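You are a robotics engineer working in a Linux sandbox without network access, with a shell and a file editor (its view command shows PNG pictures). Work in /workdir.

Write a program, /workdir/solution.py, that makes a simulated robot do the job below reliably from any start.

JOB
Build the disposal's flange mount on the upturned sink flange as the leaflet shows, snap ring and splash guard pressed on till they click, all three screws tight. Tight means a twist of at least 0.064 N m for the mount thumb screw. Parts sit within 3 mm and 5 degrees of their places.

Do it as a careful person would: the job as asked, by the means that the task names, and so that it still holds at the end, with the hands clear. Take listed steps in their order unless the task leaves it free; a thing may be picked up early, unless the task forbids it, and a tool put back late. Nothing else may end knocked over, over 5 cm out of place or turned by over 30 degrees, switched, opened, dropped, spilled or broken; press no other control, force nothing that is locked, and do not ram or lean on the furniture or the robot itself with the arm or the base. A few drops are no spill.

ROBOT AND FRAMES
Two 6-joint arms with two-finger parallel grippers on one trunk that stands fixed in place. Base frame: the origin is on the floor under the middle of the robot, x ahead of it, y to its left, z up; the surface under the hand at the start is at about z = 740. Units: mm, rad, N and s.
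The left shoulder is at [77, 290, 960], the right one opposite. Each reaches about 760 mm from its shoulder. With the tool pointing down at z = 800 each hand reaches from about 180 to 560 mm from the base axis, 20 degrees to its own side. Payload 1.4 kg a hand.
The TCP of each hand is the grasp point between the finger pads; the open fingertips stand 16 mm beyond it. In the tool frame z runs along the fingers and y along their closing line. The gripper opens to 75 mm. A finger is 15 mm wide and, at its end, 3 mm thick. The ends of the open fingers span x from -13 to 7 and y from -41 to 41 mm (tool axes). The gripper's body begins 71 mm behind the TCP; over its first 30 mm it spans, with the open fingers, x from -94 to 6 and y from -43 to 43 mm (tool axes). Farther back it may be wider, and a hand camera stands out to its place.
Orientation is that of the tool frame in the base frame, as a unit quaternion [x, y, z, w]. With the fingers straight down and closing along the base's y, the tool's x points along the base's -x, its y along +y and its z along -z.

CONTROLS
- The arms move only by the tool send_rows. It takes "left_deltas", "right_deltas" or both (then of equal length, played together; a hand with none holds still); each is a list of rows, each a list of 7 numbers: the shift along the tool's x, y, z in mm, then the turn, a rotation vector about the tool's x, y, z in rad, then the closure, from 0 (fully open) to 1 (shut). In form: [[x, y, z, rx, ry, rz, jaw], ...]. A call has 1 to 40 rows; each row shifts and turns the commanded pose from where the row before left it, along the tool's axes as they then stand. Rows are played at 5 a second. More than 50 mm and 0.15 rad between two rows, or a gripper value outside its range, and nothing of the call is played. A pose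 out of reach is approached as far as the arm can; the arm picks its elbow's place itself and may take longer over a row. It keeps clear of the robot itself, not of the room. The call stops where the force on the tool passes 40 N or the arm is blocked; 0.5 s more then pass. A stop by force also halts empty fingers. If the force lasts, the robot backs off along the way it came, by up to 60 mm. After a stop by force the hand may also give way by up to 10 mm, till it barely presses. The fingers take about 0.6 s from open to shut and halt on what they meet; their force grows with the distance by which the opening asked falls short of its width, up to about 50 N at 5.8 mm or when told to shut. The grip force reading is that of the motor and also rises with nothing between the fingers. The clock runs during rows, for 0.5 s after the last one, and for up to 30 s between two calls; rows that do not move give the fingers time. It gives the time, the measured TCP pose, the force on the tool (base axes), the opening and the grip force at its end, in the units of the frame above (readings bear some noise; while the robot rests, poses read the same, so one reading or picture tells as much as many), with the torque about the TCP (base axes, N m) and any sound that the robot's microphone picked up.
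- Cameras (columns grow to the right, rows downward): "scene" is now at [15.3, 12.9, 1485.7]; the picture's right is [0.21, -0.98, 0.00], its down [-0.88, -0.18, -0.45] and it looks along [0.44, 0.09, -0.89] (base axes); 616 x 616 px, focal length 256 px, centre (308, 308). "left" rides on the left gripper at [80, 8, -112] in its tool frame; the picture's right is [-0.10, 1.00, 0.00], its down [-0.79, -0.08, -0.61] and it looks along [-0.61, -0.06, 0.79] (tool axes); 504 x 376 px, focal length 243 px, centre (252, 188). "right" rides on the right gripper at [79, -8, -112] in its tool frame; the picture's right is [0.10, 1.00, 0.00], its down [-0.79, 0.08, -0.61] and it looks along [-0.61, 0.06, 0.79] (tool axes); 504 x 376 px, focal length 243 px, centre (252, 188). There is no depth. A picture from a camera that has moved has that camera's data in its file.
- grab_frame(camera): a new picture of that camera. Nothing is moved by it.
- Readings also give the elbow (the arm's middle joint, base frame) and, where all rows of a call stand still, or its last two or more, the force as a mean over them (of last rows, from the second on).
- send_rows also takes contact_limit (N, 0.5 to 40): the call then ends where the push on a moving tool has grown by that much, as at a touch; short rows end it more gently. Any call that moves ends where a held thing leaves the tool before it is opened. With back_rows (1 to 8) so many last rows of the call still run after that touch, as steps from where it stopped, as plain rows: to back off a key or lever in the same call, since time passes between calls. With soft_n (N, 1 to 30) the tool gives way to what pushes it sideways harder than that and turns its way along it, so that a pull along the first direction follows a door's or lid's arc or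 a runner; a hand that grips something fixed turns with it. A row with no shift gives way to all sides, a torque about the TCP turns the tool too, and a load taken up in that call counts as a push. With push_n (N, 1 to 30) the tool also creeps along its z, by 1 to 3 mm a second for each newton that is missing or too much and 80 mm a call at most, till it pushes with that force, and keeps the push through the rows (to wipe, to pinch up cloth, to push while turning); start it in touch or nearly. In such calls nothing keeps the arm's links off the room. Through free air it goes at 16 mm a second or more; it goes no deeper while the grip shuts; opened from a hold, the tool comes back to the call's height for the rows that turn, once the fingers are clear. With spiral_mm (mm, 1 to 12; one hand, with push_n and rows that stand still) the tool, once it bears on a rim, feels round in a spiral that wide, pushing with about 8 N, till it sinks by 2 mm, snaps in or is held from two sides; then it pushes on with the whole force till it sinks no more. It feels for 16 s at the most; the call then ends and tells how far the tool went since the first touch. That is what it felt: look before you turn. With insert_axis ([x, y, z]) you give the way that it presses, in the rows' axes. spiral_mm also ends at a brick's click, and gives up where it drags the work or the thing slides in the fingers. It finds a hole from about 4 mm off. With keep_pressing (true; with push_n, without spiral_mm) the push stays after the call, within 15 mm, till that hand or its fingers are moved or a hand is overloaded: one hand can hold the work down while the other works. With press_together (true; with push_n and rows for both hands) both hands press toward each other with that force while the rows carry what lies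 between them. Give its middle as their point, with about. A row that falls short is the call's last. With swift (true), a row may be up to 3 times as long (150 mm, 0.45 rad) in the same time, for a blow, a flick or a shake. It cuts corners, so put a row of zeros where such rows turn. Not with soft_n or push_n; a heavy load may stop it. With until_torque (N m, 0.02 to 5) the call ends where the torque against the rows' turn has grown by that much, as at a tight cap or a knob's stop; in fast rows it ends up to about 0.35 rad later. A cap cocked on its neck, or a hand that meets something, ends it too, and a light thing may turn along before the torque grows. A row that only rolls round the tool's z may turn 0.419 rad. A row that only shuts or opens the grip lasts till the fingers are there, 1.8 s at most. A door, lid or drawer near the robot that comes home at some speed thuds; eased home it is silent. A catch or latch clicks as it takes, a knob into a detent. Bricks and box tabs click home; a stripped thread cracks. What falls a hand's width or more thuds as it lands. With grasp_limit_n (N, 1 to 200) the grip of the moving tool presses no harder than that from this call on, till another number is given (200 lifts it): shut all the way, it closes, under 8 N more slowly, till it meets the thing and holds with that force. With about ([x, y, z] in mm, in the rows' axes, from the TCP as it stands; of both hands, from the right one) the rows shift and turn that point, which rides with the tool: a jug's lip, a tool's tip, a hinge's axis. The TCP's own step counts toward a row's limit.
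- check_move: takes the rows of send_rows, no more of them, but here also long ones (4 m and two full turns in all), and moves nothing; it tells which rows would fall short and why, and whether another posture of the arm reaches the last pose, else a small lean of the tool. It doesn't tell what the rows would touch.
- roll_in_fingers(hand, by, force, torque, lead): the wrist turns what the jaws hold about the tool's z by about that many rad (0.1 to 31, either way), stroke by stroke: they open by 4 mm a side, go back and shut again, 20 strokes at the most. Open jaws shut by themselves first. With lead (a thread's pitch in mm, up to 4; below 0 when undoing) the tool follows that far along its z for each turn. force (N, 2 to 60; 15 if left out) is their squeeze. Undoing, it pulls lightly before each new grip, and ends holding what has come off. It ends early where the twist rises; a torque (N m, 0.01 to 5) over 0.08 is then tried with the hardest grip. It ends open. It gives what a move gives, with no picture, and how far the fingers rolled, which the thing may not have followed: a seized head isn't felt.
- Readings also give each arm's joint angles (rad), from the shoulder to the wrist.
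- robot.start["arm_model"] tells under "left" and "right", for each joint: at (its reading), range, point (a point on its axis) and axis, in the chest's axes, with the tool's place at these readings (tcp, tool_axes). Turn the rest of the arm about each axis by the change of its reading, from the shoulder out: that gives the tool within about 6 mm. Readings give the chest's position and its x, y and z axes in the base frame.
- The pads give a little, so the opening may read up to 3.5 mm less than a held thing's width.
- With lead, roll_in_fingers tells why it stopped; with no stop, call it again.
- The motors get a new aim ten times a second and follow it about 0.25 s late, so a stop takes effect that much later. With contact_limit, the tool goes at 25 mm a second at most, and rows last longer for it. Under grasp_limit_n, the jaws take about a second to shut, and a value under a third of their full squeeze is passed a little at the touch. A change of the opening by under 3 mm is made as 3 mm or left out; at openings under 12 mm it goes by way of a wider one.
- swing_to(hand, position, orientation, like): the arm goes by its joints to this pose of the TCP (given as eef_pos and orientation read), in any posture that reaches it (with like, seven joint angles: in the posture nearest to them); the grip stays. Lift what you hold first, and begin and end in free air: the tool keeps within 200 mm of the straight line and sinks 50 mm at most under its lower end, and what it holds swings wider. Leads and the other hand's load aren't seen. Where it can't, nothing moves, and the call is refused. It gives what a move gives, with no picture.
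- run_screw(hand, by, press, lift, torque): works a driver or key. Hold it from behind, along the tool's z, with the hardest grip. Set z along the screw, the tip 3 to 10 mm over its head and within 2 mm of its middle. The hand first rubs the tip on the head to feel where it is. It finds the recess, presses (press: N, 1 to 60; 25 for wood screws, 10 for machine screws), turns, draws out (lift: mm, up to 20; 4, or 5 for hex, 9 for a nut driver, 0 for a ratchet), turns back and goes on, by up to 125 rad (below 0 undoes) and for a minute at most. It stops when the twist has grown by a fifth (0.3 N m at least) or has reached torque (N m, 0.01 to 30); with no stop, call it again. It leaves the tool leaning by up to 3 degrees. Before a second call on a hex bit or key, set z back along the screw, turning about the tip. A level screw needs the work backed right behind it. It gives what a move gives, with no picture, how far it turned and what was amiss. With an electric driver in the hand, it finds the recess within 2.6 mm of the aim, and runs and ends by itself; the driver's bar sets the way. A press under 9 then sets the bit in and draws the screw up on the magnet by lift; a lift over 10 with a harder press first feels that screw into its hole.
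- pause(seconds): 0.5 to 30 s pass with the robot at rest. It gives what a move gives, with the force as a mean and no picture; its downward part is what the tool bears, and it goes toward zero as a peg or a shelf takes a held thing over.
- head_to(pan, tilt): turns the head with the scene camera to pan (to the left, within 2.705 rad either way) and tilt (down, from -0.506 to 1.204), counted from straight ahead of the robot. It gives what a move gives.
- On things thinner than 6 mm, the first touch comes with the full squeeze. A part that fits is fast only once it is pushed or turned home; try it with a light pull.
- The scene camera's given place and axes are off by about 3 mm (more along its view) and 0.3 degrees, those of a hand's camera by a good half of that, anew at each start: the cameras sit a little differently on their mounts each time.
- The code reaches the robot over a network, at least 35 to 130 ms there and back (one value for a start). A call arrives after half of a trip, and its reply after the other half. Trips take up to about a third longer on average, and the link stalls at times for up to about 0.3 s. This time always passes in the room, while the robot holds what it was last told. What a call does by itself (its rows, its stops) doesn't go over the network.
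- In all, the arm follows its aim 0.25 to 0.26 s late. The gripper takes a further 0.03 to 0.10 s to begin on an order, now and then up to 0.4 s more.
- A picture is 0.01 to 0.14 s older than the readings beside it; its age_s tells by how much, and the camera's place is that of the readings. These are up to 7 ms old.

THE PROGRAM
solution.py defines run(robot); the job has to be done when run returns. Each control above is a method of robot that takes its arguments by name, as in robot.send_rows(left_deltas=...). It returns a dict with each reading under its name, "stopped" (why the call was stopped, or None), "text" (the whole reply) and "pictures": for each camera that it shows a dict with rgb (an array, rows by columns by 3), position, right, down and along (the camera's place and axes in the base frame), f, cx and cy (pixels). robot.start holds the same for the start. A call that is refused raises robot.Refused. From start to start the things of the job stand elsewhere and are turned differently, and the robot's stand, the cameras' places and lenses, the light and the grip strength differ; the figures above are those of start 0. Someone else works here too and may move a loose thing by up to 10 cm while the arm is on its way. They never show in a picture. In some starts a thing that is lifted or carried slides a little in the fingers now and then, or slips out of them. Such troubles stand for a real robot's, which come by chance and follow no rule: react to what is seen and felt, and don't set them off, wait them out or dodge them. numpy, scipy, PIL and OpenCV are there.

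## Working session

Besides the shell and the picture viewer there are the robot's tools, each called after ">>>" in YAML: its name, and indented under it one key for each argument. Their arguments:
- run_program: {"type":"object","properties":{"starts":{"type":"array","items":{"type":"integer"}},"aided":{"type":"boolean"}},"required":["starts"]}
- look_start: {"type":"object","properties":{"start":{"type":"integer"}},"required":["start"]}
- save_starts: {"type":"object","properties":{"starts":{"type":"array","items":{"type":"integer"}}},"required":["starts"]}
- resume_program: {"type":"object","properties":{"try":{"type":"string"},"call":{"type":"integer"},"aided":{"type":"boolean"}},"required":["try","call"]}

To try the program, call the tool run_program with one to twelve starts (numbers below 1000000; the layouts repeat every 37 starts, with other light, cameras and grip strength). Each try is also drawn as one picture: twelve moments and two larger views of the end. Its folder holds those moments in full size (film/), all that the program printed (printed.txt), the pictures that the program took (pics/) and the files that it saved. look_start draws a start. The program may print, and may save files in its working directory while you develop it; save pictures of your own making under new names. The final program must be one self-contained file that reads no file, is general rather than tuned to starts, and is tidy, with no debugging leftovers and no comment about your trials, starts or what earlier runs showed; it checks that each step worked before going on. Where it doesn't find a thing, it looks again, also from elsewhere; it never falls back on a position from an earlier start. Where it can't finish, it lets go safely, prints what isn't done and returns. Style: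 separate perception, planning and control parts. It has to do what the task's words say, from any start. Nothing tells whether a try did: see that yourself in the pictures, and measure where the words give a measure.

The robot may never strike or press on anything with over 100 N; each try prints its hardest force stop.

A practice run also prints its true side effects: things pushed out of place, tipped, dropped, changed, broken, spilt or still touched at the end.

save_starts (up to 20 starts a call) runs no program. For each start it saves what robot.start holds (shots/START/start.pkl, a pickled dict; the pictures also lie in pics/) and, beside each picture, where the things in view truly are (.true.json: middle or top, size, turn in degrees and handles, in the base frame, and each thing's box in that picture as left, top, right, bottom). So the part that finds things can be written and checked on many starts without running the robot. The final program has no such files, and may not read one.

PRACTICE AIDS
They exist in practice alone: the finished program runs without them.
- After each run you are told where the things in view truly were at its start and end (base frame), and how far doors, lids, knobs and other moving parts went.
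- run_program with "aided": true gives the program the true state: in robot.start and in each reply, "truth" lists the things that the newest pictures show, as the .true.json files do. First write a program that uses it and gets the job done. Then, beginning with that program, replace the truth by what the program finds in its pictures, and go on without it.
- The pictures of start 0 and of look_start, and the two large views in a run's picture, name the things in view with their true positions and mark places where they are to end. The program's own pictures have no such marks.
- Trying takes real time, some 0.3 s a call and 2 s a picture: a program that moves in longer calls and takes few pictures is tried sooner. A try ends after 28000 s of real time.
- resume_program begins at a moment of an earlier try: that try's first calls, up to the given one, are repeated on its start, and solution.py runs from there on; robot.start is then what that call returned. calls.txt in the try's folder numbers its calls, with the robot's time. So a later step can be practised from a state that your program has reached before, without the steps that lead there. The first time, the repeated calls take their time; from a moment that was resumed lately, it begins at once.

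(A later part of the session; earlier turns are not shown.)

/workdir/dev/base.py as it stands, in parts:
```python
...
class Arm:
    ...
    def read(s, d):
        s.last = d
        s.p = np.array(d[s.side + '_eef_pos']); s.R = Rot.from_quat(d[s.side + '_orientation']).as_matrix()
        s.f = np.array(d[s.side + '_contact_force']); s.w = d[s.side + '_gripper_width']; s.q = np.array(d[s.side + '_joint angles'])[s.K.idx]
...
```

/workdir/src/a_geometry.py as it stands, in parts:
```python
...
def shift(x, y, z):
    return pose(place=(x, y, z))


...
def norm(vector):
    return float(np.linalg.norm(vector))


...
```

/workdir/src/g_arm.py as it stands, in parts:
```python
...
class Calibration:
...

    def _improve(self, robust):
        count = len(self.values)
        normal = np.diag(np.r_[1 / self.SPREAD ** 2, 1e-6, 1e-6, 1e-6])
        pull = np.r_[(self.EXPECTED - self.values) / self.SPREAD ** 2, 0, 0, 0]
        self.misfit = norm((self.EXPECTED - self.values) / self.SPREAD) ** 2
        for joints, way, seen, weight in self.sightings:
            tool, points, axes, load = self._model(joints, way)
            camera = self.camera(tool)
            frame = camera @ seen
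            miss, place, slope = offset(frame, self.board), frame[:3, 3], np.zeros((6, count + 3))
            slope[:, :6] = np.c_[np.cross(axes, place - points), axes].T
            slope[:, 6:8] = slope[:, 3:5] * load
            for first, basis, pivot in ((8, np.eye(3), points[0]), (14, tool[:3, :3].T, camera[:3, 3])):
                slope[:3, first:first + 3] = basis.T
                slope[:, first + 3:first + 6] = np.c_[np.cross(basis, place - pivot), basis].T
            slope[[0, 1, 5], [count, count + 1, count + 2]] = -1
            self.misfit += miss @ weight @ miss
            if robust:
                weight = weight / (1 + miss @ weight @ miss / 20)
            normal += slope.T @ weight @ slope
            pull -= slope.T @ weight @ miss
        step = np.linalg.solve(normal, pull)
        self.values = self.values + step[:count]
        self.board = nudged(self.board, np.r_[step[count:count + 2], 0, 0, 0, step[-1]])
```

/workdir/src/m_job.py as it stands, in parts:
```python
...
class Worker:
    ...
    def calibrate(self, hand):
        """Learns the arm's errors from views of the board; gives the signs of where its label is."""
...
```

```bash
        raise Trouble("the sink flange was not found")

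    def check_board(self, hand):
        """A view from where the hand is, in which the board has been found where it was."""
        before, view = self.bench.board, hand.look()
        if not self.bench.see_board(view) or norm(self.bench.board[:2, 3] - before[:2, 3]) > 20:
            raise Trouble("the sink flange is no longer where it was")
        return view

    def fit_fingers(self, hand):
        """Learns where the hand's camera sits from its picture of the open fingers."""
        for x in (0, 0, 100, 200):
            view = hand.look()
            view.blocked[:] = False
            fit = fit_shape(view, finger_shape(hand.opening), hand.tool, [2, 2, 2, 0.002, 0.002, 0.002],
                            (6, 4, 2.5, 1.5, 1, 1))
            LOG('   fingers %.2f' % fit.support, offset(inverse(hand.tool) @ fit.frame, np.eye(4)))  # dev
            if fit.support > 0.6:
                hand.calibration.mount = inverse(fit.frame) @ view.camera
                return
            hand.travel(pose(DOWN, (300 + x, hand.sign * 330, 920)))

    def calibrate(self, hand):
        """Learns the arm's errors from views of the board; gives the signs of where its label is."""
        hand.calibration.forget()
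        self.find_flange(hand)
        signs = np.zeros(4)
        for yaw, lean in ((0, 30), (55, 0), (-45, 5), (-90, 30), (-115, 5), (-20, 15), (-70, 15)):
            view = self.look_at(hand, apply(self.bench.board, (0, 0, 20)), hand.sign * yaw * DEG, lean * DEG, 300)
            fit = view and self.bench.see_board(view)
            if fit:
                hand.calibration.learn(hand.joints, hand.way, fit)
                self.bench.board = hand.calibration.board
                signs += label_signs(fit)
                LOG('   cal', yaw, lean, 'misfit %.1f' % hand.calibration.misfit, fmt(self.bench.board), label_signs(fit))  # dev
            if hand.calibration.misfit > 200:
                raise Trouble("the sink flange did not keep still")
            if len(hand.calibration.sightings) == 5:
                return signs
        raise Trouble("the sink flange was seen from too few sides")

    def survey(self, hand, parts, yaw=0.0, y=270):
        """Scans one hand's side of the table for loose parts."""
        for x, lean in ((310, 5), (450, 10), (590, 20)):
            point = np.array([x, hand.sign * y, TABLE])
            view = self.look_at(hand, point, yaw, lean * DEG, 380)
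            if view:
                self.bench.scan(view, point, parts)

    def inspect(self, hand, part, frame):
        """Looks at a loose part from side after side till its pose is clear; None if it is not there."""
        profile, point, misses, confirmed = np.zeros(360), frame[:3, 3], 0, False
        for yaw, lean in self.SIDES:
            view = self.look_at(hand, point, hand.arm.heading(point) + yaw * DEG, lean * DEG, 250)
            if not view:
                continue
            fits = self.bench.find(view, part, point, 25) or self.bench.find(view, part, point, 140, 8)
            if not fits:
                misses += 1
                if misses >= 2 + 2 * confirmed:
                    break
                continue
            centred, point, confirmed = norm(fits[0].frame[:2, 3] - point[:2]) < 25, fits[0].frame[:3, 3], True
            if not centred:
                profile[:] = 0
            found = read_turn(fits[0], profile, self.bench.stack()) if part.shape.folds else fits[0].frame
            if found is not None and centred:
                return found
        return None

    def locate(self, part, count=1):
        """The pose of a loose part; of several alike, the one nearest the robot."""
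        for yaw, y in ((0, 270), (0.7, 130), (-0.7, 400), (None, None)):
            while self.bench.sightings[part]:
                likeliest = sorted(self.bench.sightings[part], key=lambda sighting: -sighting[0])[:count]
                frame = min((place for _, place in likeliest), key=lambda place: place[0, 3])
                self.bench.forget(part, frame)
                frame = self.inspect(self.nearest_hands(frame)[0], part, frame)
                if frame is not None:
                    self.bench.note(part, frame, 2.0)
                    return frame
            for hand in self.hands if y else ():
                self.survey(hand, [part], yaw * hand.sign, y)
        raise Trouble(f"the {part.name} was not found")

    def pick(self, hand, part, frame, grasp):
        """Pinches a loose part and lifts it."""
        def seen():
            place = self.bench.refit(hand.look(), part, frame)
            if place is None:
                raise Trouble(f"the {part.name} is no longer where it was")
            return place

        self.make_room_for(hand)
        hand.grip(part.opening)
        hand.travel(shift(0, 0, 60) @ frame @ grasp)
        frame = seen()
        hand.move(shift(0, 0, 25) @ frame @ grasp)
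        frame = seen()
        for _ in range(3):
            hand.settle(frame @ grasp, 1.0, run_up=22, tries=3)
            frame = seen()
            miss = apply(inverse(frame @ grasp) @ hand.tool, TIP) - TIP
            LOG('   before grip miss', miss)  # dev
            if np.all(np.abs(miss) < [1.6, 2.0, 1.6]):
                break
        load = Load(hand, part, frame)
        hand.grip(0)
        LOG('   gripped', hand.opening)  # dev
        if not part.fills(hand.opening):
            raise Trouble(f"the {part.name} is not between the fingers")
        self.load = load
        hand.rise(30, stride=5)
        hand.rise(30)
        self.see_load()
        self.bench.forget(part, frame)

    def see_load(self):
        """Looks how the load sits in the fingers now; gives the view."""
        load = self.load
        view = load.hand.look()
        fit = fit_held(view, load.part.shape, load.hand.tool, load.held, self.bench.stack())
        held = inverse(load.hand.tool) @ fit.frame
        LOG('      held', load.part.name, 'open', load.hand.opening, 'sup %.2f' % fit.support, 'slid', offset(held, load.held) * [1, 1, 1, 57, 57, 57], TRUE(load.part.name, True))  # dev
        SHOW(view, 'held', [(load.part.shape, fit.frame)])  # dev
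        if not load.part.fills(load.hand.opening):
            raise Trouble(f"the {load.part.name} slipped out of the fingers")
        if fit.support > 0.45:
            load.held = held
        return view

    def see_load_over(self, goal):
        """The load's pose relative to its goal on the board, from one view of both."""
        if not self.bench.see_board(self.see_load(), [(self.load.part.shape, self.load.frame)]):
            raise Trouble("the sink flange is not in view")
        place = inverse(self.bench.board @ goal) @ self.load.frame
        LOG('   over', fmt(place), 'f', self.load.hand.force)  # dev
        return place

    def lower(self, goal):
        """Centres the load over its goal, starts it on, and lets go of it as low as the fingers can go."""
        load, hand, part = self.load, self.load.hand, self.load.part

        def at(height):
            return load.tool_for(self.bench.board @ goal @ shift(0, 0, height))

        for _ in range(4):
            for _ in range(5):
                hand.settle(at(part.entry + 4.5), 0.6, point=load.held[:3, 3])
                place = self.see_load_over(goal)
                if norm(place[:2, 3]) < 0.9 and tilt_of(place) < 2 * DEG:
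                    break
            hand.move(at(max(part.lowest, part.entry - 8)), stride=3)
            place = self.see_load_over(goal)
            if place[2, 3] < part.entry - 2.5 and tilt_of(place) < 3 * DEG and norm(place[:2, 3]) < 2.5:
                break
            hand.rise(15, stride=5)
        else:
            raise Trouble(f"the {part.name} would not go on")
        if part.lowest < part.entry - 8:
            hand.move(at(part.lowest), stride=4)
            self.see_load_over(goal)  # dev
        self.release()

    def release(self):
        hand, self.load = self.load.hand, None
        hand.grip(hand.opening + 13)
        hand.rise(20, stride=6)
        hand.rise(40)

    def put_back(self):
        """Sets the load down where it was taken from."""
        hand, tool = self.load.hand, self.load.tool_for(self.load.origin)
        self.bench.note(self.load.part, self.load.origin, 2.0)
        hand.travel(shift(0, 0, 40) @ tool)
        hand.settle(shift(0, 0, 20) @ tool)
        hand.move(shift(0, 0, 1) @ tool, stride=4)
        self.release()

    def recover(self):
        """After trouble: frees any hand that holds no part, and lifts both clear."""
        if self.load and not self.load.part.fills(self.load.hand.opening):
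            self.load = None
        for hand in self.hands:
            if hand.tool[2, 3] < TABLE + 130:
                if hand.closure == 1 and hand.opening > 0.6 and not (self.load and self.load.hand is hand):
                    hand.grip(hand.opening + 13)
                hand.rise(25, stride=6)
                hand.travel(hand.tool)
EOF
cat > src/n_steps.py <<'EOF'


# ======================================================================
# The job
# ======================================================================

SEATED_SCREW = 41.5


class Job(Worker):
    """The leaflet's steps. Each can be called again after trouble, and goes on from what is done."""

    def __init__(self, robot):
        super().__init__(robot)
        self.label = np.zeros(4)

    def learn_arm(self, hand):
        if hand.closure < 0.1:
            self.fit_fingers(hand)
        self.label += self.calibrate(hand)
        self.survey(hand, PARTS)

    def read_label(self):
        """Turns the board's frame so that it lies as in the leaflet."""
        LOG('label', self.label)  # dev
        self.bench.board = self.bench.board @ turn(z=self.label.argmax() * math.pi / 2)
        LOG('board', fmt(self.bench.board))  # dev

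    def bring_board(self):
        """Pulls the board nearer by its neck, if it lies too far away for the arms."""
        bench = self.bench
        pull = plan_drag([hand.arm for hand in self.hands], bench.board, bench.trays)
        LOG('   pull', pull)  # dev
        if not pull.any() or SPLASH_GUARD in bench.mounted:
            return
        tips = 62 if SNAP in bench.mounted else 59
        holds = ((hand, plan_hold(hand.arm, bench.board, pull, tips, bench.stack()[1:]))
                 for hand in self.nearest_hands(bench.board))
        hand, hold = next((option for option in holds if option[1] is not None), (None, None))
        if hand is None:
            return
        self.make_room_for(hand)
        hand.grip(22)
        hand.travel(shift(0, 0, 35) @ bench.board @ hold)
        self.check_board(hand)
        hand.move(bench.board @ hold, stride=8)
        hand.grip(0)
        LOG('   neck', hand.opening)  # dev
        if not 2 < hand.opening < 8:
            raise Trouble("the flange's neck is not between the fingers")
        start, way = hand.tool, pull / norm(pull)
        for step in range(1, 40):
            force = min(2.0 * step, 12.0) * (way + 0.3 * UP)
            pulled = hand.bear([shift(*way * 5 * max(0, step - 6)) @ start], [force])
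            if not pulled or (hand.tool - start)[:3, 3] @ way > norm(pull) - 4:
                break
        LOG('   pulled', (hand.tool - start)[:3, 3])  # dev
        hand.move(hand.tool)
        bench.board = hand.tool @ inverse(start) @ bench.board
        hand.grip(20)
        hand.rise(45, stride=10)
        self.check_board(hand)

    def goals(self, part, spot):
        """The ways in which a part may go on at a spot of the board, each with what it costs to set it right."""
        return [(spot @ turn(z=yaw), 1 + abs(part.misturn(yaw)) / 3 if abs(part.misturn(yaw)) > 0.01 else 0)
                for yaw in part.yaws]

    def fetch(self, part, spot, count):
        """Picks a part up in such a way that it can be put on."""
        frame, bench = self.locate(part, count), self.bench
        goals = [(bench.board @ goal @ shift(0, 0, part.lowest), cost) for goal, cost in self.goals(part, spot)]
        for hand in self.nearest_hands(frame):
            cost, grasp, _ = plan_transfer(hand.arm, part, frame, goals, bench.around(frame), bench.stack())
            LOG('   plan', hand.side, cost, grasp is not None and fmt(grasp))  # dev
            if grasp is not None:
                return self.pick(hand, part, frame, grasp)
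        raise Trouble(f"the {part.name} lies where it cannot be taken")

    def choose_goal(self, spot):
        load, board = self.load, self.bench.board

        def cost(option):
            tool = load.tool_for(board @ option[0] @ shift(0, 0, load.part.lowest))
            return option[1] + load.hand.arm.strain(tool, 14 + load.part.width[1], self.bench.stack(), 0.5) \
                + load.hand.arm.strain(shift(0, 0, 40) @ tool)

        best = min(self.goals(load.part, spot), key=cost)
        LOG('   goal', fmt(best[0]), cost(best))  # dev
        if cost(best) == math.inf:
            self.put_back()
            raise Trouble(f"the {load.part.name} cannot be put on as it is held")
        return best[0]

    def carry(self, spot):
        """Brings the load over a spot of the board, following the board if it has been moved; gives the goal."""
        load, bench = self.load, self.bench
        for back in (0, 60, 120, 0, 0):
            goal, before = self.choose_goal(spot), bench.board
            tool = load.tool_for(bench.board @ goal @ shift(0, 0, load.part.entry + 30))
            if back:
                tool = load.hand.arm.within_reach(tool @ shift(-0.1 * back, 0, -1.5 * back))
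                if tool is None:
                    continue
            load.hand.travel(tool, PASSING + 10)
            seen = bench.see_board(self.see_load(), [(load.part.shape, load.frame)])
            if seen and not back and norm(bench.board[:2, 3] - before[:2, 3]) < 20:
                return goal
        raise Trouble("the sink flange is not in view")

    def put_on(self, part, lug=None):
        """Puts a ring over the neck, the guard into it, or a screw into a lug of the mounting ring."""
        bench, key = self.bench, part if lug is None else lug

        def spot():
            if lug is None:
                return np.eye(4)
            return laid(bench.mounted[MOUNTING][1], 0) @ turn(z=lug) @ shift(LUG_RING, 0, 0)

        if key not in bench.mounted:
            if not self.load:
                self.bring_board()
                self.fetch(part, spot(), 1 if lug is None else 3 - len(set(LUG_ANGLES) & set(bench.mounted)))
            hand, goal = self.load.hand, self.carry(spot())
            if lug is not None:
                self.see_ring(self.check_board(hand))
                goal = pose(goal, spot()[:3, 3])
            self.lower(goal)
            bench.mounted[key] = part, goal @ shift(0, 0, part.seat)
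        else:
            hand = self.nearest_hands(bench.board)[0]
            self.find_flange(hand)
        fit = bench.see_mounted(self.check_board(hand), key)
        place = inverse(bench.board) @ fit.frame
        if fit.support < 0.35 or abs(place[2, 3] - part.seat) > 4 or tilt_of(place) > 5 * DEG:
            raise Trouble(f"the {part.name} does not sit in its place")

    def see_ring(self, view):
        """Notes how the mounting ring, with its screws, is turned now."""
        bench, before = self.bench, self.bench.mounted[MOUNTING][1]
        fit = bench.see_mounted(view, MOUNTING, play=0.5)
        if fit.support > 0.4:
            self.note_turn(MOUNTING, laid(inverse(bench.board) @ fit.frame, MOUNTING.seat))

    def note_turn(self, part, place):
        mounted = self.bench.mounted
        change, mounted[part] = place @ inverse(mounted[part][1]), (part, place)
        for lug in set(LUG_ANGLES) & set(mounted) if part is MOUNTING else ():
            mounted[lug] = THUMB_SCREW, change @ mounted[lug][1]

    def read_mounted_turn(self, hand, part):
        """Looks at a mounted ring from side after side till it is clear how it is turned; tells whether it is."""
        bench, profile = self.bench, np.zeros(360)
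        for yaw, lean in self.SIDES[:5]:
            point = apply(bench.board, (0, 0, part.seat))
            view = self.look_at(hand, point, hand.arm.heading(point) + yaw * DEG, lean * DEG, 230)
            if view and bench.see_board(view):
                others, noted = bench.stack(part), bench.mounted[part][1]
                fit = fit_shape(view, part.shape, bench.board @ shift(0, 0, noted[2, 3]),
                                [0.7, 0.7, 0.7, 0.005, 0.005, 0.001], (2, 1.5, 1), others, keys=False)
                frame = read_turn(fit, profile, others)
                if frame is not None:
                    place = laid(inverse(bench.board) @ frame, noted[2, 3])
                    LOG('   turn', part.name, fmt(place), 'noted', fmt(noted), TRUE(part.name, True))  # dev
                    SHOW(view, 'turn', [(part.shape, frame)])  # dev
                    change = part.misturn(yaw_of(place) - yaw_of(noted))
                    self.note_turn(part, level(*place[:3, 3], yaw_of(noted) + change))
                    return True
        return False

    def align(self, part):
        """Pushes a mounted ring round by its tab, ear or a screw's head till it lies as the leaflet shows."""
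        bench = self.bench
        radius, half_width, top, marks = {FIBER_GASKET: (74.2, 8.1, 50, [0]), SNAP: (47, 7.2, 72.5, [0]),
                                          MOUNTING: (LUG_RING, 9.7, 92, LUG_ANGLES)}[part]
        hand = min(self.hands, key=lambda hand: norm(hand.tool[:3, 3] - bench.board[:3, 3]))
        for sweeps_left in range(5, -1, -1):
            self.read_mounted_turn(hand, part)
            place = bench.mounted[part][1]
            yaw, error = yaw_of(place), part.misturn(yaw_of(place))
            if abs(error) < (2.5 if sweeps_left > 2 else 4) * DEG or not sweeps_left:
                return
            plans = ((hand, plan_sweep(hand.arm, bench.board, radius, half_width, top, mark + yaw, mark + yaw - error,
                                       [] if part is SNAP else bench.stack(mark if part is MOUNTING else part)))
                     for hand in self.nearest_hands(bench.board) for mark in marks)
            pusher, path = next((plan for plan in plans if plan[1]), (None, None))
            if not path:
                return
            hand, back = pusher, inverse(bench.board)
            self.make_room_for(hand)
            hand.grip(0)
            hand.travel(shift(0, 0, 25) @ path[0])
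            self.check_board(hand)
            hand.move(bench.board @ back @ path[0], stride=6)
            hand.move(*(bench.board @ back @ tool for tool in path[1:-2]), stride=6)
            self.check_board(hand)
            hand.move(*(bench.board @ back @ tool for tool in path[-2:]), stride=2)
            self.note_turn(part, turn(z=-error) @ place)
            hand.move(bench.board @ back @ path[-3], stride=5)
            hand.rise(30, stride=10)

    def press(self, hand, spot, approach, height, most):
        """Presses down with the fingertips, harder and harder, till something snaps; tells whether it did."""
        bench = self.bench

        def at(z, inward=0.0):
            return bench.board @ shift(0, 0, z) @ spot @ shift(inward, 0, 0)

        hand.travel(at(height + 40, -approach))
        self.check_board(hand)
        for _ in range(3):
            hand.settle(at(height + 19 if approach else height + 6, -approach), 0.7)
            self.check_board(hand)
            if norm((hand.tool - at(0, -approach))[:2, 3]) < 1.2:
                break
        if approach:
            hand.move(at(height + 7, -approach), at(height + 7, approach), stride=3)
        hand.move(at(height, approach), stride=3)
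        self.check_board(hand)  # dev
        LOG('   tips', apply(inverse(bench.board) @ hand.tool, (6.6, 0, 16)))  # dev
        for force in range(6, most + 1, 2):
            bearing = hand.bear([at(height, approach)], [-force * UP])
            LOG('      press', force, hand.force, 'lead %.0f' % norm((hand.aim - hand.reading)[:3, 3]))  # dev
            snapped = "heard:" in hand.report
            if snapped or not bearing:
                break
        if bearing:
            hand.bear([at(height, approach)] * 3, [-share * force * UP for share in (0.6, 0.3, 0)])
        hand.move(at(height + 7, -approach), at(height + 40, -approach), stride=8)
        view = self.check_board(hand)  # dev
        bench.see_mounted(view, SNAP if approach else SPLASH_GUARD)  # dev
        return snapped

    def press_snap_ring(self):
        bench = self.bench
        for hand in self.nearest_hands(bench.board):
            for spot in plan_presses(hand.arm, bench.board, yaw_of(bench.mounted[SNAP][1]))[:3]:
                self.make_room_for(hand)
                hand.grip(75)
                if self.press(hand, spot, 1.8, 59, 36):
                    bench.mounted[SNAP] = SNAP, laid(bench.mounted[SNAP][1], 56)
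                    return
        raise Trouble("the snap ring did not click")

    def press_guard(self):
        bench = self.bench
        for hand in self.nearest_hands(bench.board):
            for yaw in (0, 0.8, -0.8):
                yaw += hand.arm.heading(bench.board[:3, 3]) - yaw_of(bench.board)
                spots = [tips_at((0, 0, 0), yaw, lean * DEG) for lean in (0, 10, 20)]
                spot = min(spots, key=lambda spot: hand.arm.strain(bench.board @ shift(0, 0, 110) @ spot, 69))
                self.make_room_for(hand)
                hand.grip(69)
                if self.press(hand, spot, 0, 89, 36):
                    bench.mounted[SPLASH_GUARD] = SPLASH_GUARD, laid(bench.mounted[SPLASH_GUARD][1], 66)
                    return
        raise Trouble("the splash guard did not click")

    def see_screw(self, hand, lug):
        """The point between a screw's head and its shank at which the fingertips grip, and the screw's height."""
        view = self.check_board(hand)
        self.see_ring(view)
        fit = self.bench.see_mounted(view, lug, play=1.5)
        place = self.bench.mounted[lug][1]
        if fit.support > 0.5:
            place = laid(place, np.clip((inverse(self.bench.board) @ fit.frame)[2, 3], SEATED_SCREW, THUMB_SCREW.seat))
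            self.bench.mounted[lug] = THUMB_SCREW, place
        return apply(self.bench.board @ place, (0, 0, THUMB_SCREW.tips)), place[2, 3]

    def tighten(self, lug):
        """Turns a screw's head stroke by stroke till it stalls twice running."""
        bench = self.bench
        head = apply(bench.board @ bench.mounted[lug][1], (0, 0, THUMB_SCREW.tips))
        hand = self.nearest_hands(shift(*head))[0]
        lean, yaws = plan_stroke(hand.arm, head, bench.stack(lug))
        LOG('   stroke', hand.side, lean, len(yaws))  # dev
        if len(yaws) < 6:
            raise Trouble("a thumb screw cannot be reached")

        def at(yaw, change=(0, 0, 0)):
            return tips_at(head + change, yaw, lean, 8 * lean)

        self.make_room_for(hand)
        hand.grip(THUMB_SCREW.opening)
        hand.travel(at(yaws[0], 30 * UP))
        head, height = self.see_screw(hand, lug)
        hand.settle(at(yaws[0]), 0.8, run_up=18, tries=3)
        fix, stalls = np.zeros(3), 0
        for stroke in range(round(700 / len(yaws))):
            head, height = self.see_screw(hand, lug)
            miss = offset(hand.tool, at(yaws[0]))[:3]
            fix -= 0.8 * miss * (stroke > 0)
            if norm(miss) > 3:
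                hand.settle(at(yaws[0]), 1.0, run_up=18, tries=3)
            hand.grip(0, force=22)
            if not THUMB_SCREW.fills(hand.opening):
                raise Trouble("a thumb screw's head is not between the fingers")
            sinking = np.minimum(np.arange(len(yaws)) * 8 / 360, height - SEATED_SCREW)
            path = [hand.joints_for(at(yaw, (fix[2] / 2 - sunk) * UP)) for yaw, sunk in zip(yaws, sinking)]
            opening = hand.opening  # dev
            hand.follow(path[1:], until_torque=0.1)
            turned = wrap(yaws[0] - yaw_of(hand.tool @ DOWN) - 2) + 2
            stalls = stalls + 1 if "torque grew" in hand.report and (not stalls or turned < 0.9) else 0
            LOG('   stroke', stroke, 'h %.1f' % height, 'miss', miss, 'fix', fix, 'open', opening, hand.opening, 'turned %.0f' % (turned / DEG), 'stalls', stalls, 'end', offset(hand.tool, at(yaws[-1]))[:3], 'f', hand.force)  # dev
            hand.grip(THUMB_SCREW.opening)
            if stalls == 2:
                hand.rise(30, stride=10)
                if self.see_screw(hand, lug)[1] > SEATED_SCREW + 2.5:
                    raise Trouble("a thumb screw is stuck before its seat")
                return
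            done = [yaw for yaw in yaws[::2] if yaws[0] - yaw < turned - 0.05] or yaws[:1]
            hand.follow([hand.joints_for(at(yaw, fix - sinking[-1] * UP)) for yaw in done[::-1]], swift=True)
        raise Trouble("a thumb screw does not get tight")

    def lug(self, rank):
        """The angle of the lug that takes the screw of this rank: nearer lugs come first."""
        if not hasattr(self, "lugs"):
            ring = self.bench.board @ self.bench.mounted[MOUNTING][1]
            self.lugs = sorted(LUG_ANGLES, key=lambda lug: self.hands[1].arm.distance(
                apply(ring @ turn(z=lug), (LUG_RING, 0, 0))))
        return self.lugs[rank]

    def steps(self):
        steps = [("look round with the left hand", lambda: self.learn_arm(self.hands[0])),
                 ("look round with the right hand", lambda: self.learn_arm(self.hands[1])),
                 ("find the front of the board", self.read_label),
                 ("put on the fiber gasket", lambda: self.put_on(FIBER_GASKET)),
                 ("turn the fiber gasket", lambda: self.align(FIBER_GASKET)),
                 ("put on the backup ring", lambda: self.put_on(BACKUP)),
                 ("put on the mounting ring", lambda: self.put_on(MOUNTING)),
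                 ("put on the snap ring", lambda: self.put_on(SNAP)),
                 ("turn the snap ring", lambda: self.align(SNAP)),
                 ("press the snap ring home", self.press_snap_ring)]
        for rank in range(3):
            steps += [(f"put in screw {rank + 1}", lambda rank=rank: self.put_on(THUMB_SCREW, self.lug(rank))),
                      (f"tighten screw {rank + 1}", lambda rank=rank: self.tighten(self.lug(rank)))]
        return steps + [("turn the mounting ring", lambda: self.align(MOUNTING)),
                        ("put on the splash guard", lambda: self.put_on(SPLASH_GUARD)),
                        ("press the splash guard home", self.press_guard)]

    def attempt(self, step, tries=4):
        for tries_left in range(tries - 1, -1, -1):
            try:
                return step()
            except Trouble as trouble:
                LOG('TROUBLE', trouble, traceback.extract_tb(trouble.__traceback__)[-2].name)  # dev
                if not tries_left:
                    raise
                self.recover()
                if not self.load and self.bench.board is not None:
                    self.find_flange(self.nearest_hands(self.bench.board)[0])

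    def finish(self):
        """Lets go of any load and takes both hands away."""
        for action in (self.recover, lambda: self.load and self.put_back(), *(hand.park for hand in self.hands)):
            try:
                action()
            except Trouble as trouble:
                print("While clearing away:", trouble)


def run(robot):
    robot = Spy(robot)  # dev
    job = Job(robot)
    job = RESTORE(robot, RESUME) if RESUME else job  # dev
    steps = job.steps()
    for index, (name, step) in enumerate(steps):
        if index < getattr(job, 'index', 0) or index >= STOP: continue  # dev
        job.index = index; CHECKPOINT(job, name)  # dev
        try:
            job.attempt(step)
        except Trouble as trouble:
            print(f"Stopped: {trouble}. Not done:", "; ".join(name for name, _ in steps[index:]))
            break
    job.finish()
    LOG('END t=%.0f' % robot.clock)  # dev
EOF
cat > mk.sh <<'EOF'
#!/bin/sh
# mk.sh [STOP [RESUME]] : development build
cd /workdir; cat src/[a-y]_*.py dev/devtools.py > solution.py
echo "STOP = ${1:-99}; RESUME = '${2}'" >> solution.py
[ -n "$3" ] && cat "$3" >> solution.py
python3 -m py_compile solution.py && echo built
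EOF
./mk.sh 3; python3 -m pyflakes solution.py 2>&1 | head
```

```text
built
python3.13: No module named pyflakes
```

>>> run_program:
  starts: [0,1,5,7,13,18,24,31]
  aided: true

```text
start 0: the program ran to its end; ended at 98 s after 45 calls; force stops 0; side effects: none; picture: runs/036_start0/film.png
truly, at the start (base frame, mm): upturned sink flange middle [357.0, 88.0, 777.0], turned 88.0 degrees; fiber gasket middle [331.0, 405.0, 760.0], turned -179.0 degrees; backup ring middle [519.0, 377.0, 750.0], turned 134.0 degrees; mounting ring middle [458.0, -165.0, 752.0], turned -93.0 degrees; snap ring middle [252.0, -92.0, 759.0], turned -2.0 degrees; mount thumb screw middle [240.0, -270.0, 773.0], turned -93.0 degrees; mount thumb screw middle [290.0, -272.0, 773.0], turned -93.0 degrees; mount thumb screw middle [339.0, -275.0, 773.0], turned -93.0 degrees; splash guard middle [405.0, -276.0, 754.0], turned -93.0 degrees; mounting ring tray middle [368.0, -201.0, 751.0], turned -93.0 degrees; backup ring tray middle [420.0, 359.0, 746.0], turned -99.0 degrees; flange mount leaflet middle [691.0, -159.0, 873.0], turned -94.0 degrees
truly, at the end (base frame, mm): upturned sink flange middle [357.0, 88.0, 777.0], turned 88.0 degrees; fiber gasket middle [331.0, 405.0, 760.0], turned -179.0 degrees; backup ring middle [519.0, 377.0, 750.0], turned 134.0 degrees; mounting ring middle [458.0, -165.0, 752.0], turned -93.0 degrees; snap ring middle [252.0, -92.0, 759.0], turned -2.0 degrees; mount thumb screw middle [240.0, -270.0, 773.0], turned -93.0 degrees; mount thumb screw middle [290.0, -272.0, 773.0], turned -93.0 degrees; mount thumb screw middle [339.0, -275.0, 773.0], turned -93.0 degrees; splash guard middle [405.0, -276.0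, 754.0], turned -93.0 degrees; backup ring tray middle [420.0, 359.0, 746.0], turned -99.0 degrees; mounting ring tray middle [368.0, -201.0, 751.0], turned -93.0 degrees; flange mount leaflet middle [691.0, -159.0, 873.0], turned -94.0 degrees

start 1: the program ran to its end; ended at 101 s after 45 calls; force stops 0; side effects: none; picture: runs/036_start1/film.png
truly, at the start (base frame, mm): upturned sink flange middle [487.0, 87.0, 777.0], turned -18.0 degrees; fiber gasket middle [428.0, 448.0, 760.0], turned 65.0 degrees; backup ring middle [593.0, 361.0, 750.0], turned -93.0 degrees; mounting ring middle [619.0, -180.0, 752.0], turned -85.0 degrees; snap ring middle [381.0, -192.0, 759.0], turned 139.0 degrees; mount thumb screw middle [415.0, -312.0, 773.0], turned -85.0 degrees; mount thumb screw middle [465.0, -308.0, 773.0], turned -85.0 degrees; mount thumb screw middle [515.0, -304.0, 773.0], turned -85.0 degrees; splash guard middle [579.0, -297.0, 754.0], turned -85.0 degrees; mounting ring tray middle [534.0, -227.0, 751.0], turned -85.0 degrees; backup ring tray middle [518.0, 365.0, 746.0], turned -93.0 degrees
truly, at the end (base frame, mm): upturned sink flange middle [487.0, 87.0, 777.0], turned -18.0 degrees; fiber gasket middle [428.0, 448.0, 760.0], turned 65.0 degrees; backup ring middle [593.0, 361.0, 750.0], turned -93.0 degrees; mounting ring middle [619.0, -180.0, 752.0], turned -85.0 degrees; snap ring middle [381.0, -192.0, 759.0], turned 139.0 degrees; splash guard middle [579.0, -297.0, 754.0], turned -85.0 degrees; backup ring tray middle [518.0, 365.0, 746.0], turned -93.0 degrees; mounting ring tray middle [534.0, -227.0, 751.0], turned -85.0 degrees

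start 5: the program ran to its end; ended at 91 s after 45 calls; force stops 0; side effects: none; picture: runs/036_start5/film.png
truly, at the start (base frame, mm): upturned sink flange middle [489.0, -24.0, 777.0], turned -83.0 degrees; fiber gasket middle [387.0, 193.0, 759.0], turned -73.0 degrees; backup ring middle [585.0, 311.0, 750.0], turned 108.0 degrees; mounting ring middle [578.0, -277.0, 752.0], turned -95.0 degrees; snap ring middle [332.0, -276.0, 759.0], turned 143.0 degrees; mount thumb screw middle [356.0, -373.0, 773.0], turned -95.0 degrees; mount thumb screw middle [405.0, -377.0, 773.0], turned -95.0 degrees; mount thumb screw middle [455.0, -381.0, 773.0], turned -95.0 degrees; splash guard middle [520.0, -385.0, 754.0], turned -95.0 degrees; mounting ring tray middle [487.0, -309.0, 751.0], turned -95.0 degrees; backup ring tray middle [528.0, 267.0, 746.0], turned -85.0 degrees
truly, at the end (base frame, mm): upturned sink flange middle [489.0, -24.0, 777.0], turned -83.0 degrees; fiber gasket middle [387.0, 193.0, 759.0], turned -73.0 degrees; backup ring middle [585.0, 311.0, 750.0], turned 108.0 degrees; mounting ring middle [578.0, -277.0, 752.0], turned -95.0 degrees; snap ring middle [332.0, -276.0, 759.0], turned 143.0 degrees; mount thumb screw middle [356.0, -373.0, 773.0], turned -95.0 degrees; mount thumb screw middle [405.0, -377.0, 773.0], turned -95.0 degrees; mount thumb screw middle [455.0, -381.0, 773.0], turned -95.0 degrees; splash guard middle [520.0, -385.0, 754.0], turned -95.0 degrees; mounting ring tray middle [487.0, -309.0, 751.0], turned -95.0 degrees; backup ring tray middle [528.0, 267.0, 746.0], turned -85.0 degrees

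start 7: the program ran to its end; ended at 96 s after 45 calls; force stops 0; side effects: none; picture: runs/036_start7/film.png
truly, at the start (base frame, mm): upturned sink flange middle [368.0, 29.0, 777.0], turned -78.0 degrees; fiber gasket middle [227.0, 335.0, 760.0], turned 81.0 degrees; backup ring middle [439.0, 296.0, 750.0], turned -92.0 degrees; mounting ring middle [462.0, -207.0, 752.0], turned -89.0 degrees; snap ring middle [329.0, -178.0, 756.0], turned 177.0 degrees; mount thumb screw middle [252.0, -327.0, 773.0], turned -89.0 degrees; mount thumb screw middle [302.0, -326.0, 773.0], turned -89.0 degrees; mount thumb screw middle [352.0, -324.0, 773.0], turned -89.0 degrees; splash guard middle [416.0, -321.0, 754.0], turned -89.0 degrees; backup ring tray middle [364.0, 298.0, 746.0], turned -92.0 degrees; mounting ring tray middle [375.0, -249.0, 751.0], turned -89.0 degrees
truly, at the end (base frame, mm): upturned sink flange middle [368.0, 29.0, 777.0], turned -78.0 degrees; fiber gasket middle [227.0, 335.0, 760.0], turned 81.0 degrees; backup ring middle [439.0, 296.0, 750.0], turned -92.0 degrees; mounting ring middle [462.0, -207.0, 752.0], turned -89.0 degrees; snap ring middle [329.0, -178.0, 756.0], turned 177.0 degrees; mount thumb screw middle [252.0, -327.0, 773.0], turned -89.0 degrees; mount thumb screw middle [302.0, -326.0, 773.0], turned -89.0 degrees; mount thumb screw middle [352.0, -324.0, 773.0], turned -89.0 degrees; splash guard middle [416.0, -321.0, 754.0], turned -89.0 degrees; backup ring tray middle [364.0, 298.0, 746.0], turned -92.0 degrees; mounting ring tray middle [375.0, -249.0, 751.0], turned -89.0 degrees

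start 13: the program ran to its end; ended at 94 s after 45 calls; force stops 0; side effects: none; picture: runs/036_start13/film.png
truly, at the start (base frame, mm): upturned sink flange middle [526.0, 33.0, 777.0], turned -86.0 degrees; fiber gasket middle [413.0, 302.0, 760.0], turned -79.0 degrees; backup ring middle [613.0, 328.0, 750.0], turned -134.0 degrees; mounting ring middle [629.0, -228.0, 752.0], turned -93.0 degrees; snap ring middle [497.0, -171.0, 759.0], turned 153.0 degrees; mount thumb screw middle [411.0, -333.0, 773.0], turned -93.0 degrees; mount thumb screw middle [461.0, -336.0, 773.0], turned -93.0 degrees; mount thumb screw middle [511.0, -338.0, 773.0], turned -93.0 degrees; splash guard middle [576.0, -339.0, 754.0], turned -93.0 degrees; mounting ring tray middle [539.0, -264.0, 751.0], turned -93.0 degrees
truly, at the end (base frame, mm): upturned sink flange middle [526.0, 33.0, 777.0], turned -86.0 degrees; fiber gasket middle [413.0, 302.0, 760.0], turned -79.0 degrees; backup ring middle [613.0, 328.0, 750.0], turned -134.0 degrees; mounting ring middle [629.0, -228.0, 752.0], turned -93.0 degrees; snap ring middle [497.0, -171.0, 759.0], turned 153.0 degrees; mount thumb screw middle [411.0, -333.0, 773.0], turned -93.0 degrees; mounting ring tray middle [539.0, -264.0, 751.0], turned -93.0 degrees; backup ring tray middle [530.0, 312.0, 746.0], turned -93.0 degrees

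start 18: the program ran to its end; ended at 96 s after 45 calls; force stops 0; side effects: none; picture: runs/036_start18/film.png
truly, at the start (base frame, mm): upturned sink flange middle [361.0, 96.0, 777.0], turned -100.0 degrees; fiber gasket middle [265.0, 358.0, 760.0], turned -164.0 degrees; backup ring middle [476.0, 364.0, 750.0], turned -73.0 degrees; mounting ring middle [475.0, -171.0, 752.0], turned -93.0 degrees; snap ring middle [319.0, -107.0, 759.0], turned 15.0 degrees; mount thumb screw middle [255.0, -275.0, 773.0], turned -93.0 degrees; mount thumb screw middle [305.0, -278.0, 773.0], turned -93.0 degrees; mount thumb screw middle [355.0, -280.0, 773.0], turned -93.0 degrees; splash guard middle [420.0, -282.0, 754.0], turned -93.0 degrees; mounting ring tray middle [384.0, -207.0, 751.0], turned -93.0 degrees; backup ring tray middle [394.0, 359.0, 746.0], turned -90.0 degrees
truly, at the end (base frame, mm): upturned sink flange middle [361.0, 96.0, 777.0], turned -100.0 degrees; fiber gasket middle [265.0, 358.0, 760.0], turned -164.0 degrees; backup ring middle [476.0, 364.0, 750.0], turned -73.0 degrees; mounting ring middle [475.0, -171.0, 752.0], turned -93.0 degrees; snap ring middle [319.0, -107.0, 759.0], turned 15.0 degrees; mount thumb screw middle [255.0, -275.0, 773.0], turned -93.0 degrees; mount thumb screw middle [305.0, -278.0, 773.0], turned -93.0 degrees; mount thumb screw middle [355.0, -280.0, 773.0], turned -93.0 degrees; splash guard middle [420.0, -282.0, 754.0], turned -93.0 degrees; backup ring tray middle [394.0, 359.0, 746.0], turned -90.0 degrees; mounting ring tray middle [384.0, -207.0, 751.0], turned -93.0 degrees

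start 24: the program ran to its end; ended at 93 s after 45 calls; force stops 0; side effects: none; picture: runs/036_start24/film.png
truly, at the start (base frame, mm): upturned sink flange middle [445.0, 88.0, 777.0], turned -92.0 degrees; fiber gasket middle [388.0, 319.0, 758.0], turned -144.0 degrees; backup ring middle [600.0, 371.0, 750.0], turned 177.0 degrees; mounting ring middle [600.0, -173.0, 752.0], turned -87.0 degrees; snap ring middle [457.0, -135.0, 759.0], turned -23.0 degrees; mount thumb screw middle [394.0, -300.0, 773.0], turned -87.0 degrees; mount thumb screw middle [443.0, -297.0, 773.0], turned -87.0 degrees; mount thumb screw middle [493.0, -294.0, 773.0], turned -87.0 degrees; splash guard middle [558.0, -289.0, 754.0], turned -87.0 degrees; mounting ring tray middle [514.0, -218.0, 751.0], turned -87.0 degrees; backup ring tray middle [520.0, 360.0, 746.0], turned -97.0 degrees
truly, at the end (base frame, mm): upturned sink flange middle [445.0, 88.0, 777.0], turned -92.0 degrees; fiber gasket middle [388.0, 319.0, 758.0], turned -144.0 degrees; backup ring middle [600.0, 371.0, 750.0], turned 177.0 degrees; mounting ring middle [600.0, -173.0, 752.0], turned -87.0 degrees; snap ring middle [457.0, -135.0, 759.0], turned -23.0 degrees; mount thumb screw middle [394.0, -300.0, 773.0], turned -87.0 degrees; splash guard middle [558.0, -289.0, 754.0], turned -87.0 degrees; backup ring tray middle [520.0, 360.0, 746.0], turned -97.0 degrees; mounting ring tray middle [514.0, -218.0, 751.0], turned -87.0 degrees

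start 31: the program ran to its end; ended at 93 s after 45 calls; force stops 0; side effects: none; picture: runs/036_start31/film.png
truly, at the start (base frame, mm): upturned sink flange middle [465.0, 90.0, 777.0], turned 100.0 degrees; fiber gasket middle [329.0, 430.0, 759.0], turned 24.0 degrees; backup ring middle [513.0, 349.0, 750.0], turned -91.0 degrees; mounting ring middle [516.0, -153.0, 752.0], turned -17.0 degrees; snap ring middle [269.0, -140.0, 758.0], turned 171.0 degrees; mount thumb screw middle [303.0, -303.0, 773.0], turned -85.0 degrees; mount thumb screw middle [353.0, -299.0, 773.0], turned -85.0 degrees; mount thumb screw middle [403.0, -294.0, 773.0], turned -85.0 degrees; splash guard middle [467.0, -287.0, 754.0], turned -85.0 degrees; mounting ring tray middle [421.0, -218.0, 751.0], turned -85.0 degrees; backup ring tray middle [438.0, 350.0, 746.0], turned -91.0 degrees; flange mount leaflet middle [765.0, -156.0, 873.0], turned -103.0 degrees
truly, at the end (base frame, mm): upturned sink flange middle [465.0, 90.0, 777.0], turned 100.0 degrees; fiber gasket middle [329.0, 430.0, 759.0], turned 24.0 degrees; backup ring middle [513.0, 349.0, 750.0], turned -91.0 degrees; mounting ring middle [516.0, -153.0, 752.0], turned -17.0 degrees; snap ring middle [269.0, -140.0, 758.0], turned 171.0 degrees; mount thumb screw middle [303.0, -303.0, 773.0], turned -85.0 degrees; mount thumb screw middle [353.0, -299.0, 773.0], turned -85.0 degrees; mount thumb screw middle [403.0, -294.0, 773.0], turned -85.0 degrees; splash guard middle [467.0, -287.0, 754.0], turned -85.0 degrees; backup ring tray middle [438.0, 350.0, 746.0], turned -91.0 degrees; mounting ring tray middle [421.0, -218.0, 751.0], turned -85.0 degrees
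```

```bash
cd /workdir; cat runs/036_start0/out.txt | cut -c1-200; for r in runs/036_*; do echo $r; grep "fingers\|label\|^ *[0-9]* board\|TROUBLE" $r/out.txt; grep " cal " $r/out.txt | awk '{printf "%s ", $6}'; echo; done
```

```text
   0 CHECKPOINT look round with the left hand t=0
   1    fingers 0.95 [ 1.39  0.36  2.11  0.   -0.   -0.  ]
   6       board sup 0.81 merit 0.81 [352.6 106.3 738.0 | yaw -3.0 tilt 2.9,-2.5] TRUE (357 88 740 y88 t0)
   8       board sup 0.84 merit 0.84 [357.5 105.1 728.6 | yaw -3.3 tilt 2.8,-3.2] TRUE (357 88 740 y88 t0)
   8    cal 0 30 misfit 1.7 [375.6 85.0 740.0 | yaw -2.9 tilt 0.0,0.0] [ 0.    0.    0.   -0.05]
  10       board sup 0.74 merit 0.74 [374.5 85.5 741.1 | yaw -3.1 tilt 0.3,0.7] TRUE (357 88 740 y88 t0)
  10    cal 55 0 misfit 3.7 [375.9 87.6 740.0 | yaw -2.1 tilt 0.0,0.0] [0. 0. 0. 0.]
  12       board sup 0.85 merit 0.85 [376.8 87.6 739.5 | yaw -2.1 tilt -0.1,-0.3] TRUE (357 88 740 y88 t0)
  12    cal -45 5 misfit 4.6 [375.7 87.2 740.0 | yaw -2.2 tilt 0.0,0.0] [0. 0. 0. 0.]
  14       board sup 0.79 merit 0.79 [376.0 87.4 738.7 | yaw -2.2 tilt -0.4,-0.5] TRUE (357 88 740 y88 t0)
  14    cal -90 30 misfit 7.3 [375.6 86.4 740.0 | yaw -1.9 tilt 0.0,0.0] [ 0.    0.   -0.05  0.  ]
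  16       board sup 0.84 merit 0.84 [375.6 87.1 740.0 | yaw -1.9 tilt -0.7,-0.1] TRUE (357 88 740 y88 t0)
  16    cal -115 5 misfit 11.6 [375.1 86.5 740.0 | yaw -2.1 tilt 0.0,0.0] [0. 0. 0. 0.]
  18       found fiber gasket sup 0.76 merit 0.76 [353.1 404.1 758.7 | yaw -0.0 tilt -0.1,-0.1] TRUE (339 405 752 y-179 t0)
  18       found backup ring sup 0.87 merit 0.85 [534.5 378.5 747.5 | yaw -0.0 tilt -0.5,-0.8] TRUE (519 377 744 y134 t0)
  20       found fiber gasket sup 0.84 merit 0.76 [356.4 403.1 756.6 | yaw 0.0 tilt 0.5,0.3] TRUE (339 405 752 y-179 t0)
  20       found backup ring sup 0.86 merit 0.86 [536.3 377.0 747.2 | yaw 0.0 tilt -0.8,-0.6] TRUE (519 377 744 y134 t0)
  22       found backup ring sup 0.83 merit 0.83 [536.2 376.4 746.0 | yaw -0.0 tilt -0.5,-0.3] TRUE (519 377 744 y134 t0)
  22 CHECKPOINT look round with the right hand t=45
  23    fingers 0.95 [ 0.12 -0.39  1.36  0.    0.   -0.  ]
  28       board sup 0.89 merit 0.89 [369.7 102.3 747.2 | yaw -3.6 tilt -2.5,-1.2] TRUE (357 88 740 y88 t0)
  30       board sup 0.83 merit 0.83 [361.1 107.7 752.4 | yaw -3.7 tilt -2.5,-2.8] TRUE (357 88 740 y88 t0)
  30    cal 0 30 misfit 1.3 [346.8 90.6 740.0 | yaw -3.4 tilt 0.0,0.0] [ 0.    0.    0.   -0.04]
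  32       board sup 0.90 merit 0.90 [345.5 88.6 737.2 | yaw -3.2 tilt 0.5,0.6] TRUE (357 88 740 y88 t0)
  32    cal 55 0 misfit 4.0 [345.5 92.9 740.0 | yaw -2.4 tilt 0.0,0.0] [0. 0. 0. 0.]
  34       board sup 0.86 merit 0.86 [345.1 91.6 740.2 | yaw -2.5 tilt -0.1,0.6] TRUE (357 88 740 y88 t0)
  34    cal -45 5 misfit 6.8 [345.2 93.9 740.0 | yaw -2.1 tilt 0.0,0.0] [0. 0. 0. 0.]
  36       board sup 0.73 merit 0.73 [344.5 91.6 738.4 | yaw -2.1 tilt -0.1,0.7] TRUE (357 88 740 y88 t0)
  36    cal -90 30 misfit 11.0 [344.7 94.9 740.0 | yaw -2.0 tilt 0.0,0.0] [-0.06  0.    0.    0.  ]
  38       board sup 0.76 merit 0.76 [345.0 94.3 739.8 | yaw -2.1 tilt -0.4,0.4] TRUE (357 88 740 y88 t0)
  38    cal -115 5 misfit 12.7 [344.4 95.1 740.0 | yaw -1.9 tilt 0.0,0.0] [0. 0. 0. 0.]
  40       found mounting ring sup 0.82 merit 0.74 [446.4 -157.9 739.5 | yaw -0.0 tilt -0.9,-0.8] TRUE (452 -165 744 y-93 t0)
  40       found snap ring sup 0.88 merit 0.88 [240.5 -89.1 752.2 | yaw 0.0 tilt 0.4,0.5] TRUE (251 -92 752 y-2 t1)
  40       found thumb screw sup 0.87 merit 0.87 [331.5 -270.7 746.7 | yaw 0.0 tilt -0.3,-0.0] TRUE (240 -270 748 y-93 t0) (290 -272 748 y-93 t0) (339 -275 748 y-93 t0)
  40       found thumb screw sup 0.86 merit 0.86 [282.5 -268.8 743.6 | yaw -0.0 tilt 0.1,0.1] TRUE (240 -270 748 y-93 t0) (290 -272 748 y-93 t0) (339 -275 748 y-93 t0)
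  40       found thumb screw sup 0.73 merit 0.73 [232.2 -266.7 742.4 | yaw -0.0 tilt 0.2,0.3] TRUE (240 -270 748 y-93 t0) (290 -272 748 y-93 t0) (339 -275 748 y-93 t0)
  40       found splash guard sup 0.84 merit 0.78 [398.7 -271.1 739.6 | yaw 0.0 tilt -0.2,-0.0] TRUE (405 -276 744 y-93 t0)
  42       found mounting ring sup 0.79 merit 0.78 [443.1 -158.8 743.6 | yaw 0.0 tilt -0.5,-0.4] TRUE (452 -165 744 y-93 t0)
  42       found thumb screw sup 0.72 merit 0.72 [331.5 -269.9 744.3 | yaw -0.0 tilt 0.2,0.1] TRUE (240 -270 748 y-93 t0) (290 -272 748 y-93 t0) (339 -275 748 y-93 t0)
  42       found thumb screw sup 0.58 merit 0.58 [628.7 5.2 749.4 | yaw -0.0 tilt -0.4,0.9] TRUE (240 -270 748 y-93 t0) (290 -272 748 y-93 t0) (339 -275 748 y-93 t0)
  42       found splash guard sup 0.89 merit 0.89 [397.2 -270.6 741.1 | yaw 0.0 tilt -0.3,-0.3] TRUE (405 -276 744 y-93 t0)
  44       found mounting ring sup 0.83 merit 0.59 [442.5 -159.2 745.2 | yaw 0.0 tilt -0.3,-0.5] TRUE (452 -165 744 y-93 t0)
  44       found thumb screw sup 0.56 merit 0.56 [633.9 -114.9 747.1 | yaw -0.0 tilt 0.3,-0.3] TRUE (240 -270 748 y-93 t0) (290 -272 748 y-93 t0) (339 -275 748 y-93 t0)
  44       found thumb screw sup 0.55 merit 0.55 [649.8 -91.1 745.1 | yaw 0.0 tilt -0.6,0.2] TRUE (240 -270 748 y-93 t0) (290 -272 748 y-93 t0) (339 -275 748 y-93 t0)
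  44 CHECKPOINT find the front of the board t=91
  44 label [-0.06  0.   -0.05 -0.09]
  44 board [344.4 95.1 740.0 | yaw 88.1 tilt 0.0,0.0]
  45 END t=98
runs/036_start0
   1    fingers 0.95 [ 1.39  0.36  2.11  0.   -0.   -0.  ]
  23    fingers 0.95 [ 0.12 -0.39  1.36  0.    0.   -0.  ]
  44 label [-0.06  0.   -0.05 -0.09]
  44 board [344.4 95.1 740.0 | yaw 88.1 tilt 0.0,0.0]
1.7 3.7 4.6 7.3 11.6 1.3 4.0 6.8 11.0 12.7 
runs/036_start1
   1    fingers 0.97 [-1.63  1.6   1.82  0.   -0.   -0.  ]
  23    fingers 0.98 [ 0.66  1.17  2.51 -0.    0.    0.  ]
  44 label [ 0.16  0.   -0.05 -0.11]
  44 board [483.0 84.6 740.0 | yaw -18.3 tilt 0.0,0.0]
1.0 2.3 4.2 5.7 5.9 0.5 3.9 6.5 7.5 8.5 
runs/036_start13
   1    fingers 0.91 [-1.83  0.24 -1.41  0.   -0.   -0.  ]
  23    fingers 0.98 [-1.19  3.21 -1.06  0.   -0.    0.  ]
  44 label [-0.11  0.   -0.08  0.23]
  44 board [531.7 33.5 740.0 | yaw -86.1 tilt 0.0,0.0]
3.1 6.4 8.3 11.4 14.1 0.1 0.6 2.0 5.1 5.7 
runs/036_start18
   1    fingers 0.96 [ 3.43 -0.66 -0.68 -0.    0.    0.  ]
  23    fingers 0.93 [ 1.88 -0.06 -1.52 -0.   -0.    0.  ]
  44 label [-0.06  0.   -0.05  0.17]
  44 board [363.2 101.9 740.0 | yaw -99.0 tilt 0.0,0.0]
0.4 1.5 2.3 3.3 6.4 0.1 3.6 4.5 7.5 17.1 
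runs/036_start24
   1    fingers 0.98 [-2.34 -3.75  1.5   0.   -0.    0.  ]
  23    fingers 0.99 [-3.02 -2.03  2.5  -0.    0.    0.  ]
  44 label [-0.11  0.   -0.05  0.19]
  44 board [444.8 92.8 740.0 | yaw -92.0 tilt 0.0,0.0]
0.2 1.2 2.2 5.9 8.1 0.0 1.6 2.1 8.5 9.6 
runs/036_start31
   1    fingers 0.98 [-3.09 -2.6   3.    0.    0.   -0.  ]
  23    fingers 0.97 [-1.93 -0.61  2.06  0.    0.   -0.  ]
  44 label [-0.11  0.   -0.05 -0.09]
  44 board [461.2 89.0 740.0 | yaw 99.4 tilt 0.0,0.0]
0.2 1.1 1.8 4.8 8.4 1.1 7.3 7.9 13.1 14.5 
runs/036_start5
   1    fingers 0.95 [ 1.55  1.13  0.27 -0.    0.    0.  ]
  23    fingers 0.90 [ 0.58 -1.47  0.02  0.    0.   -0.  ]
  44 label [-0.06  0.   -0.09  0.19]
  44 board [487.1 -23.8 740.0 | yaw -83.1 tilt 0.0,0.0]
0.3 0.8 1.4 2.7 3.3 0.4 3.1 3.3 5.1 7.4 
runs/036_start7
   1    fingers 0.98 [ 0.27 -0.31  0.3  -0.    0.   -0.  ]
  23    fingers 0.93 [-3.44  0.19 -1.3  -0.   -0.    0.  ]
  44 label [-0.07  0.   -0.05  0.19]
  44 board [361.5 31.8 740.0 | yaw -77.4 tilt 0.0,0.0]
0.2 1.6 2.7 3.1 5.4 0.2 3.0 3.9 5.9 12.2 
```

```bash
cd /workdir; python3 - <<'EOF'
p='src/g_arm.py'; s=open(p).read()
s=s.replace('''    def _improve(self, robust):''','''    def agree_with(self, other):
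        """Shifts this arm's idea of the table to the other arm's, unless the board was moved in between."""
        gap = other.board[:3, 3] - self.board[:3, 3]
        if norm(gap) < 45:
            self.values[8:11] += gap
            self.board = shift(*gap) @ self.board

    def _improve(self, robust):''')
open(p,'w').write(s)
p='src/m_job.py'; s=open(p).read()
s=s.replace("misfit > 200","misfit > 80")
open(p,'w').write(s)
p='src/n_steps.py'; s=open(p).read()
s=s.replace('''        self.label += self.calibrate(hand)
''','''        self.label += self.calibrate(hand)
        hand.calibration.agree_with(self.hands[0].calibration)
        self.bench.board = hand.calibration.board
''')
open(p,'w').write(s)
EOF
./mk.sh
```

```text
built
```

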